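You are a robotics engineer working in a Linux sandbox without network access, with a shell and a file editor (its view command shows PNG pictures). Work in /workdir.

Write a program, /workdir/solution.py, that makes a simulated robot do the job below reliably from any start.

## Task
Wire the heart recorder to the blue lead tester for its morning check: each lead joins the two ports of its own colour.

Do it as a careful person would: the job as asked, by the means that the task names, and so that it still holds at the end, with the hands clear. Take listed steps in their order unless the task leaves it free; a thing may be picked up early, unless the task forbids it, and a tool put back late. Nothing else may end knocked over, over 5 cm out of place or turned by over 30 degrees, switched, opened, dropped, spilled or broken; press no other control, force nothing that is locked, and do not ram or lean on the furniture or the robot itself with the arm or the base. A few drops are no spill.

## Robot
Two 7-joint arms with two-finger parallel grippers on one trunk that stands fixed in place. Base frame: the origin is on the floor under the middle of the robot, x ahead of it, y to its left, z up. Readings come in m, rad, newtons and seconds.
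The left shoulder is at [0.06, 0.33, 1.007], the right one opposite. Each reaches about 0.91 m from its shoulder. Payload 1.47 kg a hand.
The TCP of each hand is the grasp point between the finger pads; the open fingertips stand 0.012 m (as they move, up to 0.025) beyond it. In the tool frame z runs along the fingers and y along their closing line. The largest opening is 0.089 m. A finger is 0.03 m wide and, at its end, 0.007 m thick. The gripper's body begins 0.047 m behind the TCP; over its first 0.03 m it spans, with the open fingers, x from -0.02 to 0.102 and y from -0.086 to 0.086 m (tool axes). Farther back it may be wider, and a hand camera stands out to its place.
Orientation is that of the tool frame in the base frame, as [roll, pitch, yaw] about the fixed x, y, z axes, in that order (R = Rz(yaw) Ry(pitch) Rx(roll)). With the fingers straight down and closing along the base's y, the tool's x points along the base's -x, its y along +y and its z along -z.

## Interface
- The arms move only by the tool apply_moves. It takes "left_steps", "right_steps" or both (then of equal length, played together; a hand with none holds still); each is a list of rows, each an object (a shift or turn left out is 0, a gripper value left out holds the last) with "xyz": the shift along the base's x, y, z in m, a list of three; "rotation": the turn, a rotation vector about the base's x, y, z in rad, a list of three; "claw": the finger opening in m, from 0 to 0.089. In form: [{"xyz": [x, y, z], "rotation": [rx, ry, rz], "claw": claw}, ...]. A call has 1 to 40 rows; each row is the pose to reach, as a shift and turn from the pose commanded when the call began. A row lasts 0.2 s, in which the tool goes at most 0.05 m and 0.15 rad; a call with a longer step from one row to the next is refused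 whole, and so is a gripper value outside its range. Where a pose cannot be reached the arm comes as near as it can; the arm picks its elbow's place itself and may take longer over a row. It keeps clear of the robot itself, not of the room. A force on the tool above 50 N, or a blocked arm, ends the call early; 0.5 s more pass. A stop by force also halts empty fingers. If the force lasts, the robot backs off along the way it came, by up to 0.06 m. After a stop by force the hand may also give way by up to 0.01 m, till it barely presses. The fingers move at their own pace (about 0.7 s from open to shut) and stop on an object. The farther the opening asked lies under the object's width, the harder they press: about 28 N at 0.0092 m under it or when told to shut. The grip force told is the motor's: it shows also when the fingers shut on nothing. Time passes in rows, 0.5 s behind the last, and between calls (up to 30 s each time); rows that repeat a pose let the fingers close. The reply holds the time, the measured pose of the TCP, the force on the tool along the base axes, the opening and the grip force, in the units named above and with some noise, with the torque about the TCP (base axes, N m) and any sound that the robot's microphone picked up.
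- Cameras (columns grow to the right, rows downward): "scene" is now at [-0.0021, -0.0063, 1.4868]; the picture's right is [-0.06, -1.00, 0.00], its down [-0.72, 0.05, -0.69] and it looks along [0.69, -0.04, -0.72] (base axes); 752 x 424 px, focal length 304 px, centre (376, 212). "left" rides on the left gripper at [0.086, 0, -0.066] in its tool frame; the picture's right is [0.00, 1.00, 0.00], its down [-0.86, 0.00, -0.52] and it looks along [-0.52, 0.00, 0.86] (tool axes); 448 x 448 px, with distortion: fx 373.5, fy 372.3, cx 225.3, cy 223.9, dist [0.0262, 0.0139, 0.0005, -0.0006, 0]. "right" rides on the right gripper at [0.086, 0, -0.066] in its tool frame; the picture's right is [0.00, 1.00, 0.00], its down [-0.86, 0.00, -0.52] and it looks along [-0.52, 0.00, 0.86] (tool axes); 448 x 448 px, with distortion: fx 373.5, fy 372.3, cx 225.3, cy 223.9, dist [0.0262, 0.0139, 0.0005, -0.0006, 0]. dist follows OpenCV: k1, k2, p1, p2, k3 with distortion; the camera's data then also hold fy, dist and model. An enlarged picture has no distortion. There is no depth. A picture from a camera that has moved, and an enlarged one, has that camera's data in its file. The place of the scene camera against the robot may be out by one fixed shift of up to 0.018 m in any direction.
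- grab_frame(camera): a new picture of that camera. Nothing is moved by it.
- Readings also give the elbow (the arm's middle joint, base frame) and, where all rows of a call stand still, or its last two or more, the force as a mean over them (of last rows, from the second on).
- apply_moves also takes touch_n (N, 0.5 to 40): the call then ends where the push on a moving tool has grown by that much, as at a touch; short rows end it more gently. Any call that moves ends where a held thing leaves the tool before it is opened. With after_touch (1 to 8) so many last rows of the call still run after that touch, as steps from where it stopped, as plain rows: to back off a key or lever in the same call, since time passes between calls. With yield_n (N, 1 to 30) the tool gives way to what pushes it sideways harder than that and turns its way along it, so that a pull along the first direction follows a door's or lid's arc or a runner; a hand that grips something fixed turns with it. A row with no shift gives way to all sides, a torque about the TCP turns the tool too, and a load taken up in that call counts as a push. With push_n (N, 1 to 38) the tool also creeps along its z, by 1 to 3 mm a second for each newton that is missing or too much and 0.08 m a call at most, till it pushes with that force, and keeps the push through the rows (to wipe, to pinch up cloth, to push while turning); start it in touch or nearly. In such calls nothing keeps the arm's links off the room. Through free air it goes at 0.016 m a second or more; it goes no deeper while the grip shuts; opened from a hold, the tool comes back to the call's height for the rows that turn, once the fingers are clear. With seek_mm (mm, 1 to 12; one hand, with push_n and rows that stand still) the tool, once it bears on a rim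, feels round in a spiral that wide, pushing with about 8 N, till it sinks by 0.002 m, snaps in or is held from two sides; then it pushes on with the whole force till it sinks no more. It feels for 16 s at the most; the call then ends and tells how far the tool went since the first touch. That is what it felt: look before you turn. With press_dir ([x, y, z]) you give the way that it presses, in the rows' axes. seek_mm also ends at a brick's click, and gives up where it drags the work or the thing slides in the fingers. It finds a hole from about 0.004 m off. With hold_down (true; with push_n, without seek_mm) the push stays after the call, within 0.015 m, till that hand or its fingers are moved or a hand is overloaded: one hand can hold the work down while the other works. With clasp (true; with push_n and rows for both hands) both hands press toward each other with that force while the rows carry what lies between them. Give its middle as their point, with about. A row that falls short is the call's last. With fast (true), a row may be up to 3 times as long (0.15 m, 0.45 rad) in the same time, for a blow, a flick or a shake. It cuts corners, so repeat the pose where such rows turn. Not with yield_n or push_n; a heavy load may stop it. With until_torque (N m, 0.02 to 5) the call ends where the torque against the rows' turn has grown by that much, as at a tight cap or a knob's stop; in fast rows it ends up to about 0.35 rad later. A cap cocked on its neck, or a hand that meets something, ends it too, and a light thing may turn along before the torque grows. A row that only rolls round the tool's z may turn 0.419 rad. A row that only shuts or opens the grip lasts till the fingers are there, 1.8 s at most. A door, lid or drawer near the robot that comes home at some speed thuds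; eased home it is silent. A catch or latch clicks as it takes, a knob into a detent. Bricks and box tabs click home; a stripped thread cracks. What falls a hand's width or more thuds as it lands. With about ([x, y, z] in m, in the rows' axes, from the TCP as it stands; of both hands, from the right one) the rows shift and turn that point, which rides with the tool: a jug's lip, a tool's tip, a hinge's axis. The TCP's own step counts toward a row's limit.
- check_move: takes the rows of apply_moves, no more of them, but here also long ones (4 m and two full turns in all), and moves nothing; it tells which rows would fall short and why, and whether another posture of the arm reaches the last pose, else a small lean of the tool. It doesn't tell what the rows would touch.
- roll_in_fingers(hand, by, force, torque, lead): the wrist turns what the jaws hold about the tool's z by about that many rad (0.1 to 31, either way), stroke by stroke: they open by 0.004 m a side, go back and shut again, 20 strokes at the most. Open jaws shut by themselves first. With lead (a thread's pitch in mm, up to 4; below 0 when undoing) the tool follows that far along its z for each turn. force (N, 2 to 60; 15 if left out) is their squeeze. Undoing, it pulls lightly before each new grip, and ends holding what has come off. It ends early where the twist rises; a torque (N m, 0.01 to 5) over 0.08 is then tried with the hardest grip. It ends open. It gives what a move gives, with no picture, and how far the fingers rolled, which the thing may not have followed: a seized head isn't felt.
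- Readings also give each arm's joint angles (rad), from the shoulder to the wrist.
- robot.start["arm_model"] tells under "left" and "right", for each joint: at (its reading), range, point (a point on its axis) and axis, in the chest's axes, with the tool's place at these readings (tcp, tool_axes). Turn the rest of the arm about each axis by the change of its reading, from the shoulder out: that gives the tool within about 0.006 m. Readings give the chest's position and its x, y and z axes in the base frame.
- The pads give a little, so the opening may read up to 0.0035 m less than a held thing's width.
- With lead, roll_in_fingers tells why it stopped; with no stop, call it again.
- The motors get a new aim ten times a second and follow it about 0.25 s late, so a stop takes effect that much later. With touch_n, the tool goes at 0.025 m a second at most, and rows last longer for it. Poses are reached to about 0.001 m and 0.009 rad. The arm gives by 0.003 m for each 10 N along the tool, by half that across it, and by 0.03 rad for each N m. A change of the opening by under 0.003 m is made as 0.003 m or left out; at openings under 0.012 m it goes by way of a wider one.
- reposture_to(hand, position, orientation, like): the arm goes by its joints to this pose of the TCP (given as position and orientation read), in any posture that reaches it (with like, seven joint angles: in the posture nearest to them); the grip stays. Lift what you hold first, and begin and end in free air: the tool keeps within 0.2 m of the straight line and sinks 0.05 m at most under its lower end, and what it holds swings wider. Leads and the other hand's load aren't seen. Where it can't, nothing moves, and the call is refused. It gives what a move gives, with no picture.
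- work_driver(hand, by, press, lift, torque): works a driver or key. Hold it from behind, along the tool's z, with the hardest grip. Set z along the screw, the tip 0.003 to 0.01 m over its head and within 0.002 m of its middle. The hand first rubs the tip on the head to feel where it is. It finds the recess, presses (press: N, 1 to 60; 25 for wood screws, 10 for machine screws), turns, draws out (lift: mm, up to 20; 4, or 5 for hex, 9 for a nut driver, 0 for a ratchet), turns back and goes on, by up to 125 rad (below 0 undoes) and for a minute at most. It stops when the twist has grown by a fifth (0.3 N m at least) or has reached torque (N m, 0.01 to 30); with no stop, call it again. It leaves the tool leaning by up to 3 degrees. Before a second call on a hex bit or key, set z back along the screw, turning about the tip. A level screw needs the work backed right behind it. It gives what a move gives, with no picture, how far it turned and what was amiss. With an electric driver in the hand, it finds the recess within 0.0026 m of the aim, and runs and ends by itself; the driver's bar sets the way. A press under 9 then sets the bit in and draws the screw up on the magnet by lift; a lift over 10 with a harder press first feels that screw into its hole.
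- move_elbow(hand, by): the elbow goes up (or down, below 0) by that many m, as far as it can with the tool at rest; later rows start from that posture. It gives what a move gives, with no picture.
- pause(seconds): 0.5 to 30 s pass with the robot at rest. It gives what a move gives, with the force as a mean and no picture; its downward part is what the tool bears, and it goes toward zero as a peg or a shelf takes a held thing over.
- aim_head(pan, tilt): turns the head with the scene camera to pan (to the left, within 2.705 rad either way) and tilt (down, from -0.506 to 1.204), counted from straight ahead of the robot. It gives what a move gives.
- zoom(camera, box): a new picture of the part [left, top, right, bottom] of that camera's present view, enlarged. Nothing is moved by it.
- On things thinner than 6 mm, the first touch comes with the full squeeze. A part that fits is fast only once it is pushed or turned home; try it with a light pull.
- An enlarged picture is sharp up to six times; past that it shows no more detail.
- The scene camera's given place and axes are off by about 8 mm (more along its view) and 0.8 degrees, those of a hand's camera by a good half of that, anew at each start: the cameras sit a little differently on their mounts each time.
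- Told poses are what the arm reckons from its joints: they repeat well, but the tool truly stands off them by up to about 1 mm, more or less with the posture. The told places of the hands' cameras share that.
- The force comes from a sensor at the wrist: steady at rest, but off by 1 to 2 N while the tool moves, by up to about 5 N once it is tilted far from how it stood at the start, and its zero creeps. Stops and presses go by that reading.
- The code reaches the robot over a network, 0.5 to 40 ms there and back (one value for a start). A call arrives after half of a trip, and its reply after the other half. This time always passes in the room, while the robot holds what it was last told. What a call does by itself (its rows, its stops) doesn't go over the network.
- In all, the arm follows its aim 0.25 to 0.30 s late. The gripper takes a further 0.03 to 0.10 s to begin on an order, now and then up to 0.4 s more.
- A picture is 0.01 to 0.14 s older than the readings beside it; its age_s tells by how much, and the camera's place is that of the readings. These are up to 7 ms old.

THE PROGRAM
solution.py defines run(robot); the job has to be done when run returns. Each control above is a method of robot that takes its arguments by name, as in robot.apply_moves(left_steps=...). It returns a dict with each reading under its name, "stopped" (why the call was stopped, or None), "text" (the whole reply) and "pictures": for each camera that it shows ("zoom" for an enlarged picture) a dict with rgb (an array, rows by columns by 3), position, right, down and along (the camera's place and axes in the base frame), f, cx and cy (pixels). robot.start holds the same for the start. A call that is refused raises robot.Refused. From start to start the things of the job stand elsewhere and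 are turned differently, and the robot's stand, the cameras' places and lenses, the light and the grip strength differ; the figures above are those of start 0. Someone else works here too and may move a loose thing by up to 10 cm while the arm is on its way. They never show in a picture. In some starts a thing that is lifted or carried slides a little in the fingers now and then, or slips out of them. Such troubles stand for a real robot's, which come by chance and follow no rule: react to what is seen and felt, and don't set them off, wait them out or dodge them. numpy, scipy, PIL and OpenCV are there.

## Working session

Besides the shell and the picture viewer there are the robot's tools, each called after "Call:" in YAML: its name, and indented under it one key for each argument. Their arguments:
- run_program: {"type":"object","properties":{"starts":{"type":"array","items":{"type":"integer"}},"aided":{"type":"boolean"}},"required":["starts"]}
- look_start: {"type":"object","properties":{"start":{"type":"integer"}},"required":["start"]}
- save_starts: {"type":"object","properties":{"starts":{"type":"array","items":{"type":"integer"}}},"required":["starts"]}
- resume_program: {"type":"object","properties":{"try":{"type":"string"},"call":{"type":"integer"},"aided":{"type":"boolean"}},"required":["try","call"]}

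Start 0 reads:
time_s: 0.0
left_position: [0.3674, 0.1361, 1.1174]
left_orientation: [3.141, 0.0, 3.142]
left_force: [0.0, 0.0, 0.0]
left_ft_torque: [0.0, 0.0, 0.0]
left_finger_gap: 0.089
left_gripper_force: 0.1
left_joint angles: [0.946, -0.394, -0.295, 1.977, -0.112, 1.543, -2.466]
left_elbow: [0.034, 0.3918, 1.297]
right_position: [0.3453, -0.185, 1.1043]
right_orientation: [3.141, 0.0, 3.14]
right_force: [0.0, 0.0, 0.0]
right_ft_torque: [0.0, 0.0, 0.0]
right_finger_gap: 0.089
right_gripper_force: 0.0
right_joint angles: [0.436, -0.524, 0.024, 2.135, 0.012, 1.532, -2.684]
right_elbow: [-0.0319, -0.372, 1.2871]
chest position: [-0.0, -0.0, 1.0071]
chest axes: [[1.0, -0.0004, 0.0], [0.0004, 1.0, 0.0], [0.0, 0.0, 1.0]]
head pan, tilt: [-0.063, 0.806]
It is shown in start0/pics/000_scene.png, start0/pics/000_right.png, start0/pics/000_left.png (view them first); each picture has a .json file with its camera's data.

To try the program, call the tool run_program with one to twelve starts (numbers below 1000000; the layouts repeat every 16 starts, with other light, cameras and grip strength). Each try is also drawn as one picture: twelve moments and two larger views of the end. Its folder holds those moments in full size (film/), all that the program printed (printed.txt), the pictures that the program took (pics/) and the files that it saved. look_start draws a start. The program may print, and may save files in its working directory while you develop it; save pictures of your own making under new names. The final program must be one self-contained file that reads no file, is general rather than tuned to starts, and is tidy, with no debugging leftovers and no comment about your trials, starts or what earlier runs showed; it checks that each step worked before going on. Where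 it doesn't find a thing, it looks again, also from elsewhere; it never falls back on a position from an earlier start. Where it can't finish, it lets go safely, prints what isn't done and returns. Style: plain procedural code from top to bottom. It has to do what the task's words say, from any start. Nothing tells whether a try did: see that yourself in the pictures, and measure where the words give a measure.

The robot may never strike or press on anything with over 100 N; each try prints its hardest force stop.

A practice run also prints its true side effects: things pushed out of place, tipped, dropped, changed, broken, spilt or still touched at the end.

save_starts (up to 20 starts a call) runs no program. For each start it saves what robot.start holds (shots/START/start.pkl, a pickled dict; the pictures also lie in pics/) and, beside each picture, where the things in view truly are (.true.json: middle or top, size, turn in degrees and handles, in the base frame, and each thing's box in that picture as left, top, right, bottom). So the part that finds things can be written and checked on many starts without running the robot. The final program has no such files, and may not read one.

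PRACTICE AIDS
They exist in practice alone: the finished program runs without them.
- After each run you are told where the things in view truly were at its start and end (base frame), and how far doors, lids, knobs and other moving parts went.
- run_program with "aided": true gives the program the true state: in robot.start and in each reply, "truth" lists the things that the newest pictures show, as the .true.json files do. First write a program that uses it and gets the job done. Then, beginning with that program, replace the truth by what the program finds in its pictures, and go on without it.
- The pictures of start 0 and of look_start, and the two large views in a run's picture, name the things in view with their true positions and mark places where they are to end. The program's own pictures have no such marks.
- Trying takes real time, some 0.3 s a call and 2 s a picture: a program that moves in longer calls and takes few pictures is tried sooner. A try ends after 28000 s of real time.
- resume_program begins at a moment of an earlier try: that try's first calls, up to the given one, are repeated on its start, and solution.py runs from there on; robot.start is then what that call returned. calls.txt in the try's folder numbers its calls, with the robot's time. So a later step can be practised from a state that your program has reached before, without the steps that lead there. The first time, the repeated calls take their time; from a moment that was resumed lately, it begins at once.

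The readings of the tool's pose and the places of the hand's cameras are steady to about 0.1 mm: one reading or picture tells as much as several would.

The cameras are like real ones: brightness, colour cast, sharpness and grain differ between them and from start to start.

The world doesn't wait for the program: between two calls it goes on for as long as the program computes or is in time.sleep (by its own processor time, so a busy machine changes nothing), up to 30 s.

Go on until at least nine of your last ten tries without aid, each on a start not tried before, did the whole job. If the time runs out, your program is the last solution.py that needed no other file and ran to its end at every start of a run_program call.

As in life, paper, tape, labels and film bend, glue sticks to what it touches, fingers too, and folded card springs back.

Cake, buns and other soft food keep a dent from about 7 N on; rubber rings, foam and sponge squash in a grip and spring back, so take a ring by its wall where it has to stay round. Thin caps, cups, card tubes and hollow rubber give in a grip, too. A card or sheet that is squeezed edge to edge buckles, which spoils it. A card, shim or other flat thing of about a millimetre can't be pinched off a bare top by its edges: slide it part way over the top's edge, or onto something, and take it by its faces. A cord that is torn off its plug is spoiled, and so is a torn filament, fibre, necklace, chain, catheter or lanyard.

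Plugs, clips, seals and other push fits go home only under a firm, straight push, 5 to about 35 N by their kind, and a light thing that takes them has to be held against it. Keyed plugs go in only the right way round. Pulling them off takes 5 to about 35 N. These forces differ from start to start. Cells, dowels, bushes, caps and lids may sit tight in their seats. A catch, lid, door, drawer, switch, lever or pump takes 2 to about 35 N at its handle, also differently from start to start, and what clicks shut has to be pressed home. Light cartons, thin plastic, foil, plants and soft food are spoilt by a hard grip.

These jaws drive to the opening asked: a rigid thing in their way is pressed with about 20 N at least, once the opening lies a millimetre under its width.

```bash
cd /workdir; ls -laR . | head -50; cat start0/pics/*.json; nproc; free -g; python3 -c "import numpy, scipy, cv2, PIL; print(numpy.__version__, scipy.__version__, cv2.__version__, PIL.__version__)"; python3 --version
```

```text
.:
total 16
drwxr-xr-x  4 agent agent 4096 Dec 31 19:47 .
drwxr-xr-x 22 root  root  4096 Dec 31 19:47 ..
drwxr-xr-x  2 agent agent 4096 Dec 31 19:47 pics
drwxr-xr-x  3 agent agent 4096 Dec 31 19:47 start0

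./pics:
total 8
drwxr-xr-x 2 agent agent 4096 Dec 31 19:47 .
drwxr-xr-x 4 agent agent 4096 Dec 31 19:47 ..

./start0:
total 12
drwxr-xr-x 3 agent agent 4096 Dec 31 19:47 .
drwxr-xr-x 4 agent agent 4096 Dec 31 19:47 ..
drwxr-xr-x 2 agent agent 4096 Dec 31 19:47 pics

./start0/pics:
total 1012
drwxr-xr-x 2 agent agent   4096 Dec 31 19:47 .
drwxr-xr-x 3 agent agent   4096 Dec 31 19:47 ..
-rw-r--r-- 1 agent agent    272 Jan  1  1970 000_left.json
-rw-r--r-- 1 agent agent 282671 Jan  1  1970 000_left.png
-rw-r--r-- 1 agent agent    273 Jan  1  1970 000_right.json
-rw-r--r-- 1 agent agent 225051 Jan  1  1970 000_right.png
-rw-r--r-- 1 agent agent    198 Jan  1  1970 000_scene.json
-rw-r--r-- 1 agent agent 500817 Jan  1  1970 000_scene.png
{"position": [0.2811, 0.1358, 1.1835], "right": [-0.0009, 1.0, 0.0006], "down": [0.8551, 0.0005, 0.5185], "along": [0.5185, 0.001, -0.8551], "f": 373.5, "cx": 225.3, "cy": 223.9, "fy": 372.3, "dist": [0.0262, 0.0139, 0.0005, -0.0006, 0], "model": "radial", "age_s": 0.038}{"position": [0.2582, -0.1847, 1.1701], "right": [-0.0003, 1.0, 0.0009], "down": [0.855, -0.0002, 0.5187], "along": [0.5187, 0.0009, -0.855], "f": 373.5, "cx": 225.3, "cy": 223.9, "fy": 372.3, "dist": [0.0262, 0.0139, 0.0005, -0.0006, 0], "model": "radial", "age_s": 0.033}{"position": [-0.0021, -0.0063, 1.4868], "right": [-0.063, -0.998, 0.0], "down": [-0.7203, 0.0454, -0.6922], "along": [0.6908, -0.0436, -0.7217], "f": 303.9, "cx": 376.0, "cy": 212.0, "age_s": 0.05}2
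               total        used        free      shared  buff/cache   available
Mem:               3           0           3           0           0           3
Swap:              0           0           0
2.3.5 1.16.1 4.12.0 12.3.0
Python 3.13.15
```

View /workdir/start0/pics/000_scene.png

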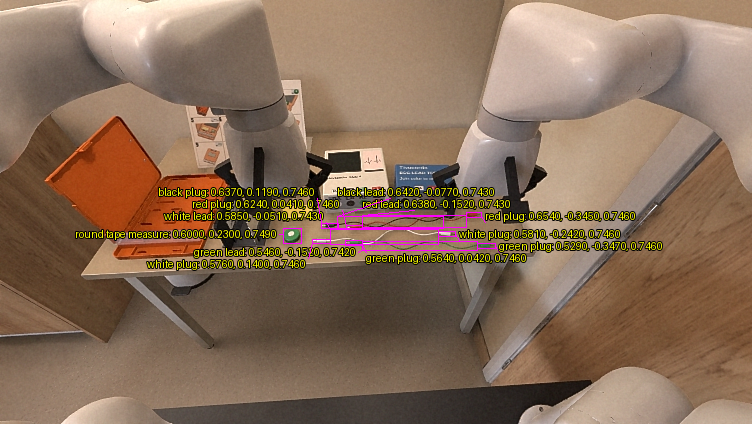

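View /workdir/start0/pics/000_left.png

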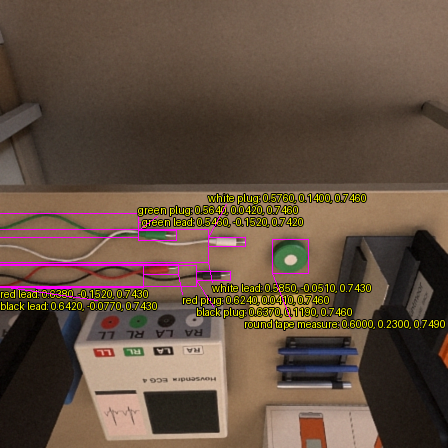

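View /workdir/start0/pics/000_right.png

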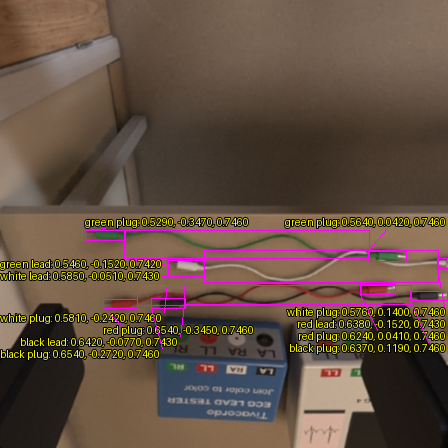

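Call:
save_starts:
  starts: [0,1,2,3,4,5,6,7,8,9,10,11,12,13,14,15]

```text
shots/0: start.pkl, pics/000_scene.true.json, pics/000_right.true.json, pics/000_left.true.json
shots/1: start.pkl, pics/000_scene.true.json, pics/000_right.true.json, pics/000_left.true.json
shots/2: start.pkl, pics/000_scene.true.json, pics/000_right.true.json, pics/000_left.true.json
shots/3: start.pkl, pics/000_scene.true.json, pics/000_right.true.json, pics/000_left.true.json
shots/4: start.pkl, pics/000_scene.true.json, pics/000_right.true.json, pics/000_left.true.json
shots/5: start.pkl, pics/000_scene.true.json, pics/000_right.true.json, pics/000_left.true.json
shots/6: start.pkl, pics/000_scene.true.json, pics/000_right.true.json, pics/000_left.true.json
shots/7: start.pkl, pics/000_scene.true.json, pics/000_right.true.json, pics/000_left.true.json
shots/8: start.pkl, pics/000_scene.true.json, pics/000_right.true.json, pics/000_left.true.json
shots/9: start.pkl, pics/000_scene.true.json, pics/000_right.true.json, pics/000_left.true.json
shots/10: start.pkl, pics/000_scene.true.json, pics/000_right.true.json, pics/000_left.true.json
shots/11: start.pkl, pics/000_scene.true.json, pics/000_right.true.json, pics/000_left.true.json
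shots/12: start.pkl, pics/000_scene.true.json, pics/000_right.true.json, pics/000_left.true.json
shots/13: start.pkl, pics/000_scene.true.json, pics/000_right.true.json, pics/000_left.true.json
shots/14: start.pkl, pics/000_scene.true.json, pics/000_right.true.json, pics/000_left.true.json
shots/15: start.pkl, pics/000_scene.true.json, pics/000_right.true.json, pics/000_left.true.json
```

```bash
cd /workdir; ls shots/0 shots/0/pics; cat shots/0/pics/000_scene.true.json; echo; cat shots/0/pics/000_right.true.json; echo; python3 -c "
import pickle
s=pickle.load(open('shots/0/start.pkl','rb'))
for k,v in s.items():
    if k=='pictures':
        for c,p in v.items(): print(c,{a:(b if a!='rgb' else b.shape) for a,b in p.items()})
    else: print(k,':',v)
"
```

```text
shots/0:
pics
start.pkl

shots/0/pics:
000_left.json
000_left.png
000_left.true.json
000_right.json
000_right.png
000_right.true.json
000_scene.json
000_scene.png
000_scene.true.json
{"time_s": 0.0, "things": [{"name": "green lead", "centre": [0.546, -0.152, 0.742], "corners": [[0.531, -0.323, 0.746], [0.562, 0.018, 0.747], [0.562, 0.018, 0.747], [0.531, -0.323, 0.746]], "top_z": 0.747, "box": [362, 241, 477, 250]}, {"name": "green plug", "centre": [0.564, 0.042, 0.746], "size": [0.012, 0.012, 0.052], "yaw": -119.0, "tilt": 89, "foot_top_z": [0.74, 0.753], "box": [345, 240, 362, 245]}, {"name": "green plug", "centre": [0.529, -0.347, 0.746], "size": [0.012, 0.012, 0.052], "yaw": 0.0, "tilt": 90, "foot_top_z": [0.74, 0.753], "box": [477, 243, 495, 248]}, {"name": "white lead", "centre": [0.585, -0.051, 0.743], "corners": [[0.586, -0.218, 0.746], [0.586, -0.218, 0.746], [0.575, 0.116, 0.746], [0.575, 0.116, 0.746]], "top_z": 0.746, "box": [330, 229, 438, 244]}, {"name": "white plug", "centre": [0.576, 0.14, 0.746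], "size": [0.012, 0.012, 0.052], "yaw": -2.0, "tilt": 90, "foot_top_z": [0.74, 0.753], "box": [312, 239, 330, 243]}, {"name": "white plug", "centre": [0.581, -0.242, 0.746], "size": [0.012, 0.012, 0.052], "yaw": -10.0, "tilt": 90, "foot_top_z": [0.74, 0.753], "box": [438, 231, 455, 236]}, {"name": "red lead", "centre": [0.638, -0.152, 0.743], "corners": [[0.652, -0.321, 0.746], [0.652, -0.321, 0.746], [0.626, 0.017, 0.747], [0.626, 0.017, 0.747]], "top_z": 0.747, "box": [362, 215, 466, 227]}, {"name": "red plug", "centre": [0.624, 0.041, 0.746], "size": [0.012, 0.012, 0.052], "yaw": -4.0, "tilt": 89, "foot_top_z": [0.739, 0.754], "box": [346, 225, 362, 229]}, {"name": "red plug", "centre": [0.654, -0.345, 0.746], "size": [0.012, 0.012, 0.052], "yaw": 76.0, "tilt": 90, "foot_top_z": [0.74, 0.752], "box": [466, 212, 481, 217]}, {"name": "black lead", "centre": [0.642, -0.077, 0.743], "corners": [[0.651, -0.248, 0.747], [0.651, -0.248, 0.747], [0.638, 0.095, 0.746], [0.638, 0.095, 0.746]], "top_z": 0.747, "box": [337, 216, 443, 228]}, {"name": "black plug", "centre": [0.637, 0.119, 0.746], "size": [0.012, 0.012, 0.052], "yaw": 14.0, "tilt": 90, "foot_top_z": [0.74, 0.752], "box": [321, 223, 338, 228]}, {"name": "black plug", "centre": [0.654, -0.272, 0.746], "size": [0.012, 0.012, 0.052], "yaw": -23.0, "tilt": 89, "foot_top_z": [0.739, 0.753]}, {"name": "round tape measure", "centre": [0.6, 0.23, 0.749], "size": [0.05, 0.05, 0.018], "yaw": -90.0, "tilt": 0, "foot_top_z": [0.74, 0.757], "box": [283, 228, 301, 243]}]}
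{"time_s": 0.0, "things": [{"name": "green lead", "centre": [0.546, -0.152, 0.742], "corners": [[0.531, -0.323, 0.746], [0.562, 0.018, 0.747], [0.562, 0.018, 0.747], [0.531, -0.323, 0.746]], "top_z": 0.747, "box": [124, 230, 369, 258]}, {"name": "green plug", "centre": [0.564, 0.042, 0.746], "size": [0.012, 0.012, 0.052], "yaw": -119.0, "tilt": 89, "foot_top_z": [0.74, 0.753], "box": [368, 251, 406, 261]}, {"name": "green plug", "centre": [0.529, -0.347, 0.746], "size": [0.012, 0.012, 0.052], "yaw": 0.0, "tilt": 90, "foot_top_z": [0.74, 0.753], "box": [85, 230, 125, 240]}, {"name": "white lead", "centre": [0.585, -0.051, 0.743], "corners": [[0.586, -0.218, 0.746], [0.586, -0.218, 0.746], [0.575, 0.116, 0.746], [0.575, 0.116, 0.746]], "top_z": 0.746, "box": [204, 250, 438, 282]}, {"name": "white plug", "centre": [0.576, 0.14, 0.746], "size": [0.012, 0.012, 0.052], "yaw": -2.0, "tilt": 90, "foot_top_z": [0.74, 0.753], "box": [437, 258, 452, 268]}, {"name": "white plug", "centre": [0.581, -0.242, 0.746], "size": [0.012, 0.012, 0.052], "yaw": -10.0, "tilt": 90, "foot_top_z": [0.74, 0.753], "box": [168, 260, 204, 271]}, {"name": "red lead", "centre": [0.638, -0.152, 0.743], "corners": [[0.652, -0.321, 0.746], [0.652, -0.321, 0.746], [0.626, 0.017, 0.747], [0.626, 0.017, 0.747]], "top_z": 0.747, "box": [137, 283, 361, 305]}, {"name": "red plug", "centre": [0.624, 0.041, 0.746], "size": [0.012, 0.012, 0.052], "yaw": -4.0, "tilt": 89, "foot_top_z": [0.739, 0.754], "box": [360, 284, 395, 294]}, {"name": "red plug", "centre": [0.654, -0.345, 0.746], "size": [0.012, 0.012, 0.052], "yaw": 76.0, "tilt": 90, "foot_top_z": [0.74, 0.752], "box": [103, 299, 137, 308]}, {"name": "black lead", "centre": [0.642, -0.077, 0.743], "corners": [[0.651, -0.248, 0.747], [0.651, -0.248, 0.747], [0.638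, 0.095, 0.746], [0.638, 0.095, 0.746]], "top_z": 0.747, "box": [184, 285, 411, 304]}, {"name": "black plug", "centre": [0.637, 0.119, 0.746], "size": [0.012, 0.012, 0.052], "yaw": 14.0, "tilt": 90, "foot_top_z": [0.74, 0.752], "box": [410, 291, 447, 300]}, {"name": "black plug", "centre": [0.654, -0.272, 0.746], "size": [0.012, 0.012, 0.052], "yaw": -23.0, "tilt": 89, "foot_top_z": [0.739, 0.753], "box": [151, 298, 185, 308]}, {"name": "round tape measure", "centre": [0.6, 0.23, 0.749], "size": [0.05, 0.05, 0.018], "yaw": -90.0, "tilt": 0, "foot_top_z": [0.74, 0.757]}]}
stopped : None
text : time_s: 0.0
left_position: [0.3674, 0.1361, 1.1174]
left_orientation: [3.141, 0.0, 3.142]
left_force: [0.0, 0.0, 0.0]
left_ft_torque: [0.0, 0.0, 0.0]
left_finger_gap: 0.089
left_gripper_force: 0.1
left_joint angles: [0.946, -0.394, -0.295, 1.977, -0.112, 1.543, -2.466]
left_elbow: [0.034, 0.3918, 1.297]
right_position: [0.3453, -0.185, 1.1043]
right_orientation: [3.141, 0.0, 3.14]
right_force: [0.0, 0.0, 0.0]
right_ft_torque: [0.0, 0.0, 0.0]
right_finger_gap: 0.089
right_gripper_force: 0.0
right_joint angles: [0.436, -0.524, 0.024, 2.135, 0.012, 1.532, -2.684]
right_elbow: [-0.0319, -0.372, 1.2871]
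chest position: [-0.0, -0.0, 1.0071]
chest axes: [[1.0, -0.0004, 0.0], [0.0004, 1.0, 0.0], [0.0, 0.0, 1.0]]
head pan, tilt: [-0.063, 0.806]
time_s : 0.0
left_position : [0.3674, 0.1361, 1.1174]
left_orientation : [3.141, 0.0, 3.142]
left_force : [0.0, 0.0, 0.0]
left_ft_torque : [0.0, 0.0, 0.0]
left_finger_gap : 0.089
left_gripper_force : 0.1
left_joint angles : [0.946, -0.394, -0.295, 1.977, -0.112, 1.543, -2.466]
left_elbow : [0.034, 0.3918, 1.297]
right_position : [0.3453, -0.185, 1.1043]
right_orientation : [3.141, 0.0, 3.14]
right_force : [0.0, 0.0, 0.0]
right_ft_torque : [0.0, 0.0, 0.0]
right_finger_gap : 0.089
right_gripper_force : 0.0
right_joint angles : [0.436, -0.524, 0.024, 2.135, 0.012, 1.532, -2.684]
right_elbow : [-0.0319, -0.372, 1.2871]
chest position : [-0.0, -0.0, 1.0071]
chest axes : [[1.0, -0.0004, 0.0], [0.0004, 1.0, 0.0], [0.0, 0.0, 1.0]]
head pan, tilt : [-0.063, 0.806]
scene {'position': array([-0.0021, -0.0063,  1.4868]), 'right': array([-0.063, -0.998,  0.   ]), 'down': array([-0.7203,  0.0454, -0.6922]), 'along': array([ 0.6908, -0.0436, -0.7217]), 'f': 303.9, 'cx': 376.0, 'cy': 212.0, 'age_s': 0.05, 'rgb': (424, 752, 3)}
right {'position': array([ 0.2582, -0.1847,  1.1701]), 'right': array([-3.e-04,  1.e+00,  9.e-04]), 'down': array([ 8.550e-01, -2.000e-04,  5.187e-01]), 'along': array([ 0.5187,  0.0009, -0.855 ]), 'f': 373.5, 'cx': 225.3, 'cy': 223.9, 'fy': 372.3, 'dist': array([ 0.0262,  0.0139,  0.0005, -0.0006,  0.    ]), 'model': 'radial', 'age_s': 0.033, 'rgb': (448, 448, 3)}
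left {'position': array([0.2811, 0.1358, 1.1835]), 'right': array([-9.e-04,  1.e+00,  6.e-04]), 'down': array([8.551e-01, 5.000e-04, 5.185e-01]), 'along': array([ 0.5185,  0.001 , -0.8551]), 'f': 373.5, 'cx': 225.3, 'cy': 223.9, 'fy': 372.3, 'dist': array([ 0.0262,  0.0139,  0.0005, -0.0006,  0.    ]), 'model': 'radial', 'age_s': 0.038, 'rgb': (448, 448, 3)}
arm_model : {'left': {'at': [0.94614, -0.39392, -0.29479, 1.97711, -0.11188, 1.54322, -2.46563], 'range': [[-3.05433, 3.05433], [-2.02458, 2.05949], [-3.05433, 3.05433], [-0.05236, 3.15905], [-3.05433, 3.05433], [-1.65806, 3.10669], [-3.05433, 3.05433]], 'point': [[0.06, 0.33, 0.0], [0.06, 0.33, 0.0], [-0.0058, 0.4212, 0.2706], [0.0337, 0.3925, 0.2898], [0.3079, 0.1838, 0.3574], [0.3079, 0.1838, 0.3574], [0.3672, 0.1362, 0.2604]], 'axis': [[0.0, 0.0, -1.0], [0.8111, 0.5848, 0.0], [0.2245, -0.3113, -0.9234], [0.6192, 0.7773, -0.1115], [-0.7799, 0.6253, 0.0276], [0.6255, 0.7802, 0.0], [0.0, -0.0001, 1.0]], 'slides': [False, False, False, False, False, False, False], 'tcp': [0.3672, 0.1362, 0.1106], 'tool_axes': [[-1.0, -0.0001, 0.0], [-0.0001, 1.0, 0.0001], [0.0, 0.0001, -1.0]]}, 'right': {'at': [0.43633, -0.5243, 0.02461, 2.13384, 0.01239, 1.53153, -2.68397], 'range': [[-3.05433, 3.05433], [-2.02458, 2.05949], [-3.05433, 3.05433], [-0.05236, 3.15905], [-3.05433, 3.05433], [-1.65806, 3.10669], [-3.05433, 3.05433]], 'point': [[0.06, -0.33, 0.0], [0.06, -0.33, 0.0], [-0.0729, -0.392, 0.2536], [-0.0323, -0.3716, 0.2799], [0.2771, -0.2183, 0.344], [0.2771, -0.2183, 0.344], [0.3453, -0.1848, 0.2471]], 'axis': [[0.0, 0.0, 1.0], [-0.4226, 0.9063, 0.0], [-0.4537, -0.2116, 0.8657], [-0.4418, 0.897, -0.0123], [0.8966, 0.4411, -0.0389], [-0.4415, 0.8973, 0.0], [0.0003, 0.0001, -1.0]], 'slides': [False, False, False, False, False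, False, False], 'tcp': [0.3453, -0.1848, 0.0973], 'tool_axes': [[-1.0, 0.0005, -0.0003], [0.0005, 1.0, 0.0001], [0.0003, 0.0001, -1.0]]}}
```

```bash
cd /workdir; mkdir -p dev; cat > dev/montage.py <<'E'
import pickle, numpy as np, cv2
from PIL import Image
for part in range(2):
    ims=[]
    for s in range(part*8,part*8+8):
        st=pickle.load(open(f'shots/{s}/start.pkl','rb'))
        im=st['pictures']['scene']['rgb'].copy()
        cv2.putText(im,str(s),(10,30),0,1,(255,255,0),2)
        ims.append(im)
    m=np.vstack([np.hstack(ims[i:i+2]) for i in range(0,8,2)])
    Image.fromarray(m).save(f'dev/scene{part}.png')
E
python3 dev/montage.py; python3 - <<'E'
import json,pickle
for s in range(16):
    d={}
    st=pickle.load(open(f'/workdir/shots/{s}/start.pkl','rb'))
    for c in ('scene','left','right'):
        for t in json.load(open(f'/workdir/shots/{s}/pics/000_{c}.true.json'))['things']:
            d[(t['name'],tuple(t['centre']))]=t
    print(s, st['left_position'],st['right_position'],st['head pan, tilt'],st['chest position'], st['pictures']['left']['f'], st['pictures']['scene']['f'])
    for k,t in sorted(d.items()):
        if 'lead' not in k[0] or 'size' in t: print('   ',k, t.get('size'),t.get('yaw'),t.get('tilt'))
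E
```

```text
0 [0.3674, 0.1361, 1.1174] [0.3453, -0.185, 1.1043] [-0.063, 0.806] [-0.0, -0.0, 1.0071] 373.5 303.9
    ('black plug', (0.637, 0.119, 0.746)) [0.012, 0.012, 0.052] 14.0 90
    ('black plug', (0.654, -0.272, 0.746)) [0.012, 0.012, 0.052] -23.0 89
    ('green plug', (0.529, -0.347, 0.746)) [0.012, 0.012, 0.052] 0.0 90
    ('green plug', (0.564, 0.042, 0.746)) [0.012, 0.012, 0.052] -119.0 89
    ('red plug', (0.624, 0.041, 0.746)) [0.012, 0.012, 0.052] -4.0 89
    ('red plug', (0.654, -0.345, 0.746)) [0.012, 0.012, 0.052] 76.0 90
    ('round tape measure', (0.6, 0.23, 0.749)) [0.05, 0.05, 0.018] -90.0 0
    ('white plug', (0.576, 0.14, 0.746)) [0.012, 0.012, 0.052] -2.0 90
    ('white plug', (0.581, -0.242, 0.746)) [0.012, 0.012, 0.052] -10.0 90
1 [0.4611, 0.0414, 1.0148] [0.4681, -0.378, 1.0207] [-0.176, 0.78] [-0.0, -0.0002, 1.007] 373.5 277.7
    ('black plug', (0.544, 0.069, 0.746)) [0.012, 0.012, 0.052] 24.0 90
    ('black plug', (0.672, -0.301, 0.746)) [0.012, 0.012, 0.052] 24.0 90
    ('green plug', (0.564, -0.495, 0.746)) [0.012, 0.012, 0.052] 8.0 90
    ('green plug', (0.565, -0.107, 0.746)) [0.012, 0.012, 0.052] -1.0 90
    ('red plug', (0.614, -0.157, 0.746)) [0.012, 0.012, 0.052] 14.0 90
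    ('red plug', (0.667, -0.545, 0.746)) [0.012, 0.012, 0.052] 14.0 90
    ('round tape measure', (0.6, 0.08, 0.749)) [0.05, 0.05, 0.018] -90.0 0
    ('rounds card', (0.645, 0.179, 0.797)) [0.152, 0.102, 0.001] -180.0 88
    ('small ward tablet', (0.645, 0.255, 0.802)) [0.186, 0.112, 0.011] -180.0 90
    ('thick memo pad', (0.695, 0.073, 0.748)) [0.096, 0.054, 0.016] -87.0 0
    ('white plug', (0.584, -0.03, 0.746)) [0.012, 0.012, 0.052] 5.0 90
    ('white plug', (0.595, -0.418, 0.746)) [0.012, 0.012, 0.052] -3.0 90
2 [0.4619, 0.0333, 1.0154] [0.3825, -0.3497, 1.097] [-0.223, 0.787] [0.0001, 0.0002, 1.0069] 373.5 305.4
    ('black plug', (0.595, 0.002, 0.746)) [0.012, 0.012, 0.052] 14.0 90
    ('black plug', (0.649, -0.386, 0.746)) [0.012, 0.012, 0.052] 15.0 90
    ('green plug', (0.669, -0.582, 0.746)) [0.012, 0.012, 0.052] 6.0 90
    ('green plug', (0.669, -0.19, 0.746)) [0.012, 0.012, 0.052] 6.0 90
    ('red plug', (0.63, -0.111, 0.746)) [0.012, 0.012, 0.052] 4.0 90
    ('red plug', (0.632, -0.503, 0.746)) [0.012, 0.012, 0.052] 5.0 90
    ('round tape measure', (0.6, 0.08, 0.749)) [0.05, 0.05, 0.018] -90.0 0
    ('rounds card', (0.645, 0.179, 0.797)) [0.152, 0.102, 0.001] -180.0 88
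    ('small ward tablet', (0.645, 0.255, 0.802)) [0.186, 0.112, 0.011] -180.0 90
    ('thick memo pad', (0.695, 0.073, 0.748)) [0.096, 0.054, 0.016] -87.0 0
    ('white plug', (0.542, -0.034, 0.746)) [0.012, 0.012, 0.052] 11.0 90
    ('white plug', (0.578, -0.424, 0.746)) [0.012, 0.012, 0.052] 11.0 90
3 [0.453, 0.0974, 1.0467] [0.38, -0.2625, 1.0677] [-0.304, 0.852] [-0.0001, 0.0001, 1.0071] 373.5 300.5
    ('black plug', (0.658, -0.274, 0.746)) [0.012, 0.012, 0.052] 6.0 90
    ('black plug', (0.658, 0.118, 0.746)) [0.012, 0.012, 0.052] 5.0 90
    ('green plug', (0.544, -0.004, 0.746)) [0.012, 0.012, 0.052] 8.0 90
    ('green plug', (0.557, -0.396, 0.746)) [0.012, 0.012, 0.052] 8.0 90
    ('red plug', (0.626, 0.121, 0.746)) [0.012, 0.012, 0.052] 6.0 90
    ('red plug', (0.63, -0.271, 0.746)) [0.012, 0.012, 0.052] 7.0 90
    ('round tape measure', (0.6, 0.23, 0.749)) [0.05, 0.05, 0.018] -90.0 0
    ('rounds card', (0.645, 0.328, 0.797)) [0.152, 0.102, 0.001] 180.0 88
    ('small ward tablet', (0.645, 0.405, 0.802)) [0.186, 0.112, 0.011] 180.0 90
    ('thick memo pad', (0.695, 0.223, 0.748)) [0.096, 0.054, 0.016] -87.0 0
    ('white plug', (0.578, 0.103, 0.746)) [0.012, 0.012, 0.052] 7.0 90
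    ('white plug', (0.585, -0.289, 0.746)) [0.012, 0.012, 0.052] 7.0 90
4 [0.4358, 0.1552, 1.066] [0.4234, -0.3009, 1.0361] [-0.154, 0.824] [0.0001, 0.0002, 1.007] 373.5 257.3
    ('black plug', (0.59, 0.159, 0.746)) [0.012, 0.012, 0.052] 16.0 90
    ('black plug', (0.634, -0.216, 0.746)) [0.012, 0.012, 0.052] -5.0 90
    ('green plug', (0.55, 0.023, 0.746)) [0.012, 0.012, 0.052] 9.0 90
    ('green plug', (0.572, -0.368, 0.746)) [0.012, 0.012, 0.052] 10.0 90
    ('red plug', (0.629, 0.031, 0.746)) [0.012, 0.012, 0.052] 12.0 90
    ('red plug', (0.663, -0.357, 0.746)) [0.012, 0.012, 0.052] 14.0 90
    ('round tape measure', (0.6, 0.23, 0.749)) [0.05, 0.05, 0.018] -90.0 0
    ('rounds card', (0.645, 0.329, 0.797)) [0.152, 0.102, 0.001] -180.0 88
    ('small ward tablet', (0.645, 0.405, 0.802)) [0.186, 0.112, 0.011] -180.0 90
    ('thick memo pad', (0.695, 0.223, 0.748)) [0.096, 0.054, 0.016] -87.0 0
    ('white plug', (0.534, 0.2, 0.746)) [0.012, 0.012, 0.052] 12.0 90
    ('white plug', (0.582, -0.189, 0.746)) [0.012, 0.012, 0.052] 13.0 90
5 [0.3687, 0.1312, 1.0773] [0.4054, -0.2225, 1.054] [-0.248, 0.864] [-0.0001, 0.0001, 1.0069] 373.5 334.9
    ('black plug', (0.623, 0.117, 0.746)) [0.012, 0.012, 0.052] 7.0 90
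    ('black plug', (0.636, -0.275, 0.746)) [0.012, 0.012, 0.052] 4.0 90
    ('green plug', (0.54, -0.289, 0.746)) [0.012, 0.012, 0.052] 4.0 90
    ('green plug', (0.553, 0.102, 0.746)) [0.012, 0.012, 0.052] 4.0 90
    ('lead tester', (0.761, -0.214, 0.782)) [0.186, 0.14, 0.085] -96.0 0
    ('red plug', (0.614, -0.015, 0.746)) [0.012, 0.012, 0.052] 21.0 90
    ('red plug', (0.729, -0.389, 0.746)) [0.012, 0.012, 0.052] 22.0 90
    ('round tape measure', (0.6, 0.23, 0.749)) [0.05, 0.05, 0.018] -90.0 0
    ('rounds card', (0.645, 0.329, 0.797)) [0.152, 0.102, 0.001] -180.0 88
    ('white plug', (0.573, -0.255, 0.746)) [0.012, 0.012, 0.052] 4.0 90
    ('white plug', (0.583, 0.136, 0.746)) [0.012, 0.012, 0.052] 4.0 90
6 [0.4849, 0.0955, 1.0166] [0.4079, -0.2186, 1.0618] [-0.031, 0.813] [0.0001, 0.0, 1.0069] 373.5 285.6
    ('black plug', (0.655, -0.266, 0.746)) [0.012, 0.012, 0.052] 5.0 90
    ('black plug', (0.664, 0.126, 0.746)) [0.012, 0.012, 0.052] 4.0 90
    ('green plug', (0.527, -0.35, 0.746)) [0.012, 0.012, 0.052] 4.0 90
    ('green plug', (0.541, 0.042, 0.746)) [0.012, 0.012, 0.052] 4.0 90
    ('red plug', (0.581, -0.314, 0.746)) [0.012, 0.012, 0.052] -2.0 90
    ('red plug', (0.616, 0.077, 0.746)) [0.012, 0.012, 0.052] 0.0 90
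    ('round tape measure', (0.6, 0.23, 0.749)) [0.05, 0.05, 0.018] -90.0 0
    ('rounds card', (0.645, 0.329, 0.797)) [0.152, 0.102, 0.001] -180.0 88
    ('small ward tablet', (0.645, 0.405, 0.802)) [0.186, 0.112, 0.011] -180.0 90
    ('thick memo pad', (0.695, 0.223, 0.748)) [0.096, 0.054, 0.016] -87.0 0
    ('white plug', (0.583, -0.239, 0.746)) [0.012, 0.012, 0.052] 2.0 90
    ('white plug', (0.61, 0.152, 0.746)) [0.012, 0.012, 0.052] 0.0 90
7 [0.3892, 0.045, 1.0509] [0.4075, -0.3326, 1.0919] [-0.166, 0.803] [-0.0, 0.0, 1.0071] 373.5 254.8
    ('black plug', (0.648, 0.014, 0.746)) [0.012, 0.012, 0.052] 0.0 90
    ('black plug', (0.661, -0.375, 0.746)) [0.012, 0.012, 0.052] -175.0 90
    ('green plug', (0.534, -0.064, 0.746)) [0.012, 0.012, 0.052] 6.0 90
    ('green plug', (0.538, -0.456, 0.746)) [0.012, 0.012, 0.052] 7.0 90
    ('red plug', (0.617, -0.35, 0.746)) [0.012, 0.012, 0.052] 6.0 90
    ('red plug', (0.618, 0.042, 0.746)) [0.012, 0.012, 0.052] 6.0 90
    ('round tape measure', (0.6, 0.13, 0.749)) [0.05, 0.05, 0.018] -90.0 0
    ('rounds card', (0.645, 0.229, 0.797)) [0.152, 0.102, 0.001] -180.0 88
    ('small ward tablet', (0.645, 0.305, 0.802)) [0.186, 0.112, 0.011] -180.0 90
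    ('thick memo pad', (0.695, 0.123, 0.748)) [0.096, 0.054, 0.016] -87.0 0
    ('white plug', (0.656, -0.445, 0.746)) [0.012, 0.012, 0.052] 3.0 90
    ('white plug', (0.682, -0.056, 0.746)) [0.012, 0.012, 0.052] 2.0 90
8 [0.4633, -0.0043, 1.0403] [0.4643, -0.4419, 1.0323] [-0.478, 0.817] [0.0003, -0.0001, 1.007] 373.5 265.7
    ('black plug', (0.7, -0.543, 0.746)) [0.012, 0.012, 0.052] 5.0 90
    ('black plug', (0.709, -0.152, 0.746)) [0.012, 0.012, 0.052] 4.0 90
    ('green plug', (0.559, -0.174, 0.746)) [0.012, 0.012, 0.052] 28.0 90
    ('green plug', (0.598, -0.566, 0.746)) [0.012, 0.012, 0.052] 4.0 90
    ('red plug', (0.589, -0.05, 0.746)) [0.012, 0.012, 0.052] -167.0 90
    ('red plug', (0.667, -0.433, 0.746)) [0.012, 0.012, 0.052] 9.0 90
    ('round tape measure', (0.65, 0.03, 0.749)) [0.05, 0.05, 0.018] -90.0 0
    ('rounds card', (0.695, 0.128, 0.797)) [0.152, 0.102, 0.001] 180.0 88
    ('small ward tablet', (0.695, 0.205, 0.802)) [0.186, 0.112, 0.011] 180.0 90
    ('thick memo pad', (0.745, 0.023, 0.748)) [0.096, 0.054, 0.016] -87.0 0
    ('white plug', (0.608, -0.449, 0.746)) [0.012, 0.012, 0.052] 2.0 90
    ('white plug', (0.624, -0.06, 0.746)) [0.012, 0.012, 0.052] 5.0 90
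9 [0.4626, -0.0099, 1.0638] [0.4378, -0.3878, 1.0712] [-0.29, 0.747] [0.0002, 0.0001, 1.0071] 373.5 343.7
    ('black plug', (0.699, -0.487, 0.746)) [0.012, 0.012, 0.052] 6.0 90
    ('black plug', (0.701, -0.097, 0.746)) [0.012, 0.012, 0.052] 5.0 90
    ('green plug', (0.588, -0.172, 0.746)) [0.012, 0.012, 0.052] 11.0 90
    ('green plug', (0.624, -0.563, 0.746)) [0.012, 0.012, 0.052] 11.0 90
    ('red plug', (0.686, -0.19, 0.746)) [0.012, 0.012, 0.052] -162.0 89
    ('red plug', (0.689, -0.564, 0.746)) [0.012, 0.012, 0.052] -10.0 90
    ('round tape measure', (0.65, 0.03, 0.749)) [0.05, 0.05, 0.018] -90.0 0
    ('rounds card', (0.695, 0.129, 0.797)) [0.152, 0.102, 0.001] -180.0 88
    ('small ward tablet', (0.695, 0.205, 0.802)) [0.186, 0.112, 0.011] -180.0 90
    ('thick memo pad', (0.745, 0.023, 0.748)) [0.096, 0.054, 0.016] -87.0 0
    ('white plug', (0.626, -0.043, 0.746)) [0.012, 0.012, 0.052] 6.0 90
    ('white plug', (0.63, -0.435, 0.746)) [0.012, 0.012, 0.052] 6.0 90
10 [0.5114, 0.0897, 1.0134] [0.388, -0.2528, 1.1219] [-0.291, 0.822] [-0.0001, -0.0001, 1.0069] 373.5 330.1
    ('black plug', (0.657, -0.371, 0.746)) [0.012, 0.012, 0.052] 2.0 90
    ('black plug', (0.685, 0.02, 0.746)) [0.012, 0.012, 0.052] 2.0 90
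    ('green plug', (0.527, -0.004, 0.746)) [0.012, 0.012, 0.052] 8.0 90
    ('green plug', (0.541, -0.396, 0.746)) [0.012, 0.012, 0.052] 8.0 90
    ('red plug', (0.611, -0.066, 0.746)) [0.012, 0.012, 0.052] 11.0 90
    ('red plug', (0.644, -0.456, 0.746)) [0.012, 0.012, 0.052] 11.0 90
    ('round tape measure', (0.6, 0.13, 0.749)) [0.05, 0.05, 0.018] -90.0 0
    ('rounds card', (0.645, 0.228, 0.797)) [0.152, 0.102, 0.001] 180.0 88
    ('small ward tablet', (0.645, 0.305, 0.802)) [0.186, 0.112, 0.011] 180.0 90
    ('thick memo pad', (0.695, 0.123, 0.748)) [0.096, 0.054, 0.016] -87.0 0
    ('white plug', (0.577, 0.008, 0.746)) [0.012, 0.012, 0.052] 8.0 90
    ('white plug', (0.59, -0.384, 0.746)) [0.012, 0.012, 0.052] 8.0 90
11 [0.4617, 0.0313, 0.9922] [0.4696, -0.4362, 1.0381] [-0.227, 0.782] [-0.0001, 0.0001, 1.007] 373.5 274.3
    ('black plug', (0.644, -0.022, 0.746)) [0.012, 0.012, 0.052] 11.0 90
    ('black plug', (0.659, -0.408, 0.746)) [0.012, 0.012, 0.052] -12.0 89
    ('green plug', (0.537, -0.092, 0.746)) [0.012, 0.012, 0.052] 7.0 90
    ('green plug', (0.547, -0.483, 0.746)) [0.012, 0.012, 0.052] 7.0 90
    ('red plug', (0.636, -0.491, 0.746)) [0.012, 0.012, 0.052] 15.0 90
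    ('red plug', (0.642, -0.104, 0.746)) [0.012, 0.012, 0.052] 6.0 90
    ('round tape measure', (0.6, 0.08, 0.749)) [0.05, 0.05, 0.018] -90.0 0
    ('rounds card', (0.645, 0.178, 0.797)) [0.152, 0.102, 0.001] 180.0 88
    ('small ward tablet', (0.645, 0.255, 0.802)) [0.186, 0.112, 0.011] 180.0 90
    ('thick memo pad', (0.695, 0.073, 0.748)) [0.096, 0.054, 0.016] -87.0 0
    ('white plug', (0.576, -0.089, 0.746)) [0.012, 0.012, 0.052] 8.0 90
    ('white plug', (0.589, -0.48, 0.746)) [0.012, 0.012, 0.052] 8.0 90
12 [0.3841, 0.0791, 1.0795] [0.3559, -0.1635, 1.0901] [-0.126, 0.805] [0.0, -0.0001, 1.007] 373.5 264.4
    ('black plug', (0.658, -0.274, 0.746)) [0.012, 0.012, 0.052] 6.0 90
    ('black plug', (0.658, 0.118, 0.746)) [0.012, 0.012, 0.052] 5.0 90
    ('green plug', (0.542, -0.013, 0.749)) [0.012, 0.012, 0.052] -34.0 86
    ('green plug', (0.59, -0.392, 0.746)) [0.012, 0.012, 0.052] 45.0 90
    ('red plug', (0.624, 0.122, 0.746)) [0.012, 0.012, 0.052] 6.0 90
    ('red plug', (0.626, -0.269, 0.746)) [0.012, 0.012, 0.052] 6.0 90
    ('round tape measure', (0.6, 0.23, 0.749)) [0.05, 0.05, 0.018] -90.0 0
    ('white plug', (0.552, 0.105, 0.746)) [0.012, 0.012, 0.052] 21.0 90
    ('white plug', (0.563, -0.285, 0.746)) [0.012, 0.012, 0.052] 7.0 90
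13 [0.4626, 0.1835, 1.0484] [0.3861, -0.2563, 1.066] [0.0, 0.813] [-0.0002, 0.0001, 1.007] 373.5 308.4
    ('black plug', (0.561, 0.159, 0.746)) [0.012, 0.012, 0.052] 21.0 90
    ('black plug', (0.654, -0.222, 0.746)) [0.012, 0.012, 0.052] 119.0 90
    ('green plug', (0.523, 0.13, 0.746)) [0.012, 0.012, 0.052] 6.0 90
    ('green plug', (0.524, -0.262, 0.746)) [0.012, 0.012, 0.052] 6.0 90
    ('red plug', (0.635, 0.048, 0.746)) [0.012, 0.012, 0.052] 5.0 90
    ('red plug', (0.64, -0.343, 0.746)) [0.012, 0.012, 0.052] 5.0 90
    ('round tape measure', (0.6, 0.23, 0.749)) [0.05, 0.05, 0.018] -90.0 0
    ('rounds card', (0.645, 0.328, 0.797)) [0.152, 0.102, 0.001] 180.0 88
    ('small ward tablet', (0.645, 0.405, 0.802)) [0.186, 0.112, 0.011] 180.0 90
    ('thick memo pad', (0.695, 0.223, 0.748)) [0.096, 0.054, 0.016] -87.0 0
    ('white plug', (0.564, 0.081, 0.746)) [0.012, 0.012, 0.052] 3.0 90
    ('white plug', (0.59, -0.311, 0.746)) [0.012, 0.012, 0.052] 10.0 90
14 [0.4519, 0.0998, 1.0477] [0.4173, -0.1997, 1.0399] [-0.134, 0.812] [-0.0, 0.0001, 1.0069] 373.5 288.5
    ('black plug', (0.65, -0.268, 0.746)) [0.012, 0.012, 0.052] 3.0 90
    ('black plug', (0.667, 0.124, 0.746)) [0.012, 0.012, 0.052] 3.0 90
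    ('green plug', (0.523, -0.278, 0.746)) [0.012, 0.012, 0.052] 5.0 90
    ('green plug', (0.53, 0.114, 0.746)) [0.012, 0.012, 0.052] 5.0 90
    ('red plug', (0.58, 0.154, 0.746)) [0.012, 0.012, 0.052] 9.0 90
    ('red plug', (0.612, -0.236, 0.746)) [0.012, 0.012, 0.052] 7.0 90
    ('round tape measure', (0.6, 0.23, 0.749)) [0.05, 0.05, 0.018] -90.0 0
    ('rounds card', (0.645, 0.328, 0.797)) [0.152, 0.102, 0.001] 180.0 88
    ('small ward tablet', (0.645, 0.405, 0.802)) [0.186, 0.112, 0.011] 180.0 90
    ('thick memo pad', (0.695, 0.223, 0.748)) [0.096, 0.054, 0.016] -87.0 0
    ('white plug', (0.58, 0.064, 0.746)) [0.012, 0.012, 0.052] -2.0 90
    ('white plug', (0.583, -0.325, 0.746)) [0.012, 0.012, 0.052] 152.0 90
15 [0.364, 0.1441, 1.0913] [0.4227, -0.1884, 1.0147] [-0.175, 0.801] [0.0001, 0.0, 1.0071] 373.5 259.1
    ('black plug', (0.648, 0.129, 0.746)) [0.012, 0.012, 0.052] 8.0 90
    ('black plug', (0.666, -0.263, 0.746)) [0.012, 0.012, 0.052] 9.0 90
    ('green plug', (0.551, -0.038, 0.746)) [0.012, 0.012, 0.052] 13.0 90
    ('green plug', (0.601, -0.427, 0.746)) [0.012, 0.012, 0.052] 13.0 90
    ('lead tester', (0.781, -0.201, 0.782)) [0.186, 0.14, 0.085] -89.0 0
    ('red plug', (0.569, 0.088, 0.746)) [0.012, 0.012, 0.052] 9.0 88
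    ('red plug', (0.616, -0.293, 0.746)) [0.012, 0.012, 0.052] 15.0 90
    ('round tape measure', (0.6, 0.23, 0.749)) [0.05, 0.05, 0.018] -90.0 0
    ('rounds card', (0.645, 0.329, 0.797)) [0.152, 0.102, 0.001] -180.0 88
    ('white plug', (0.574, -0.238, 0.746)) [0.012, 0.012, 0.052] 173.0 90
    ('white plug', (0.601, 0.15, 0.746)) [0.012, 0.012, 0.052] -2.0 90
```

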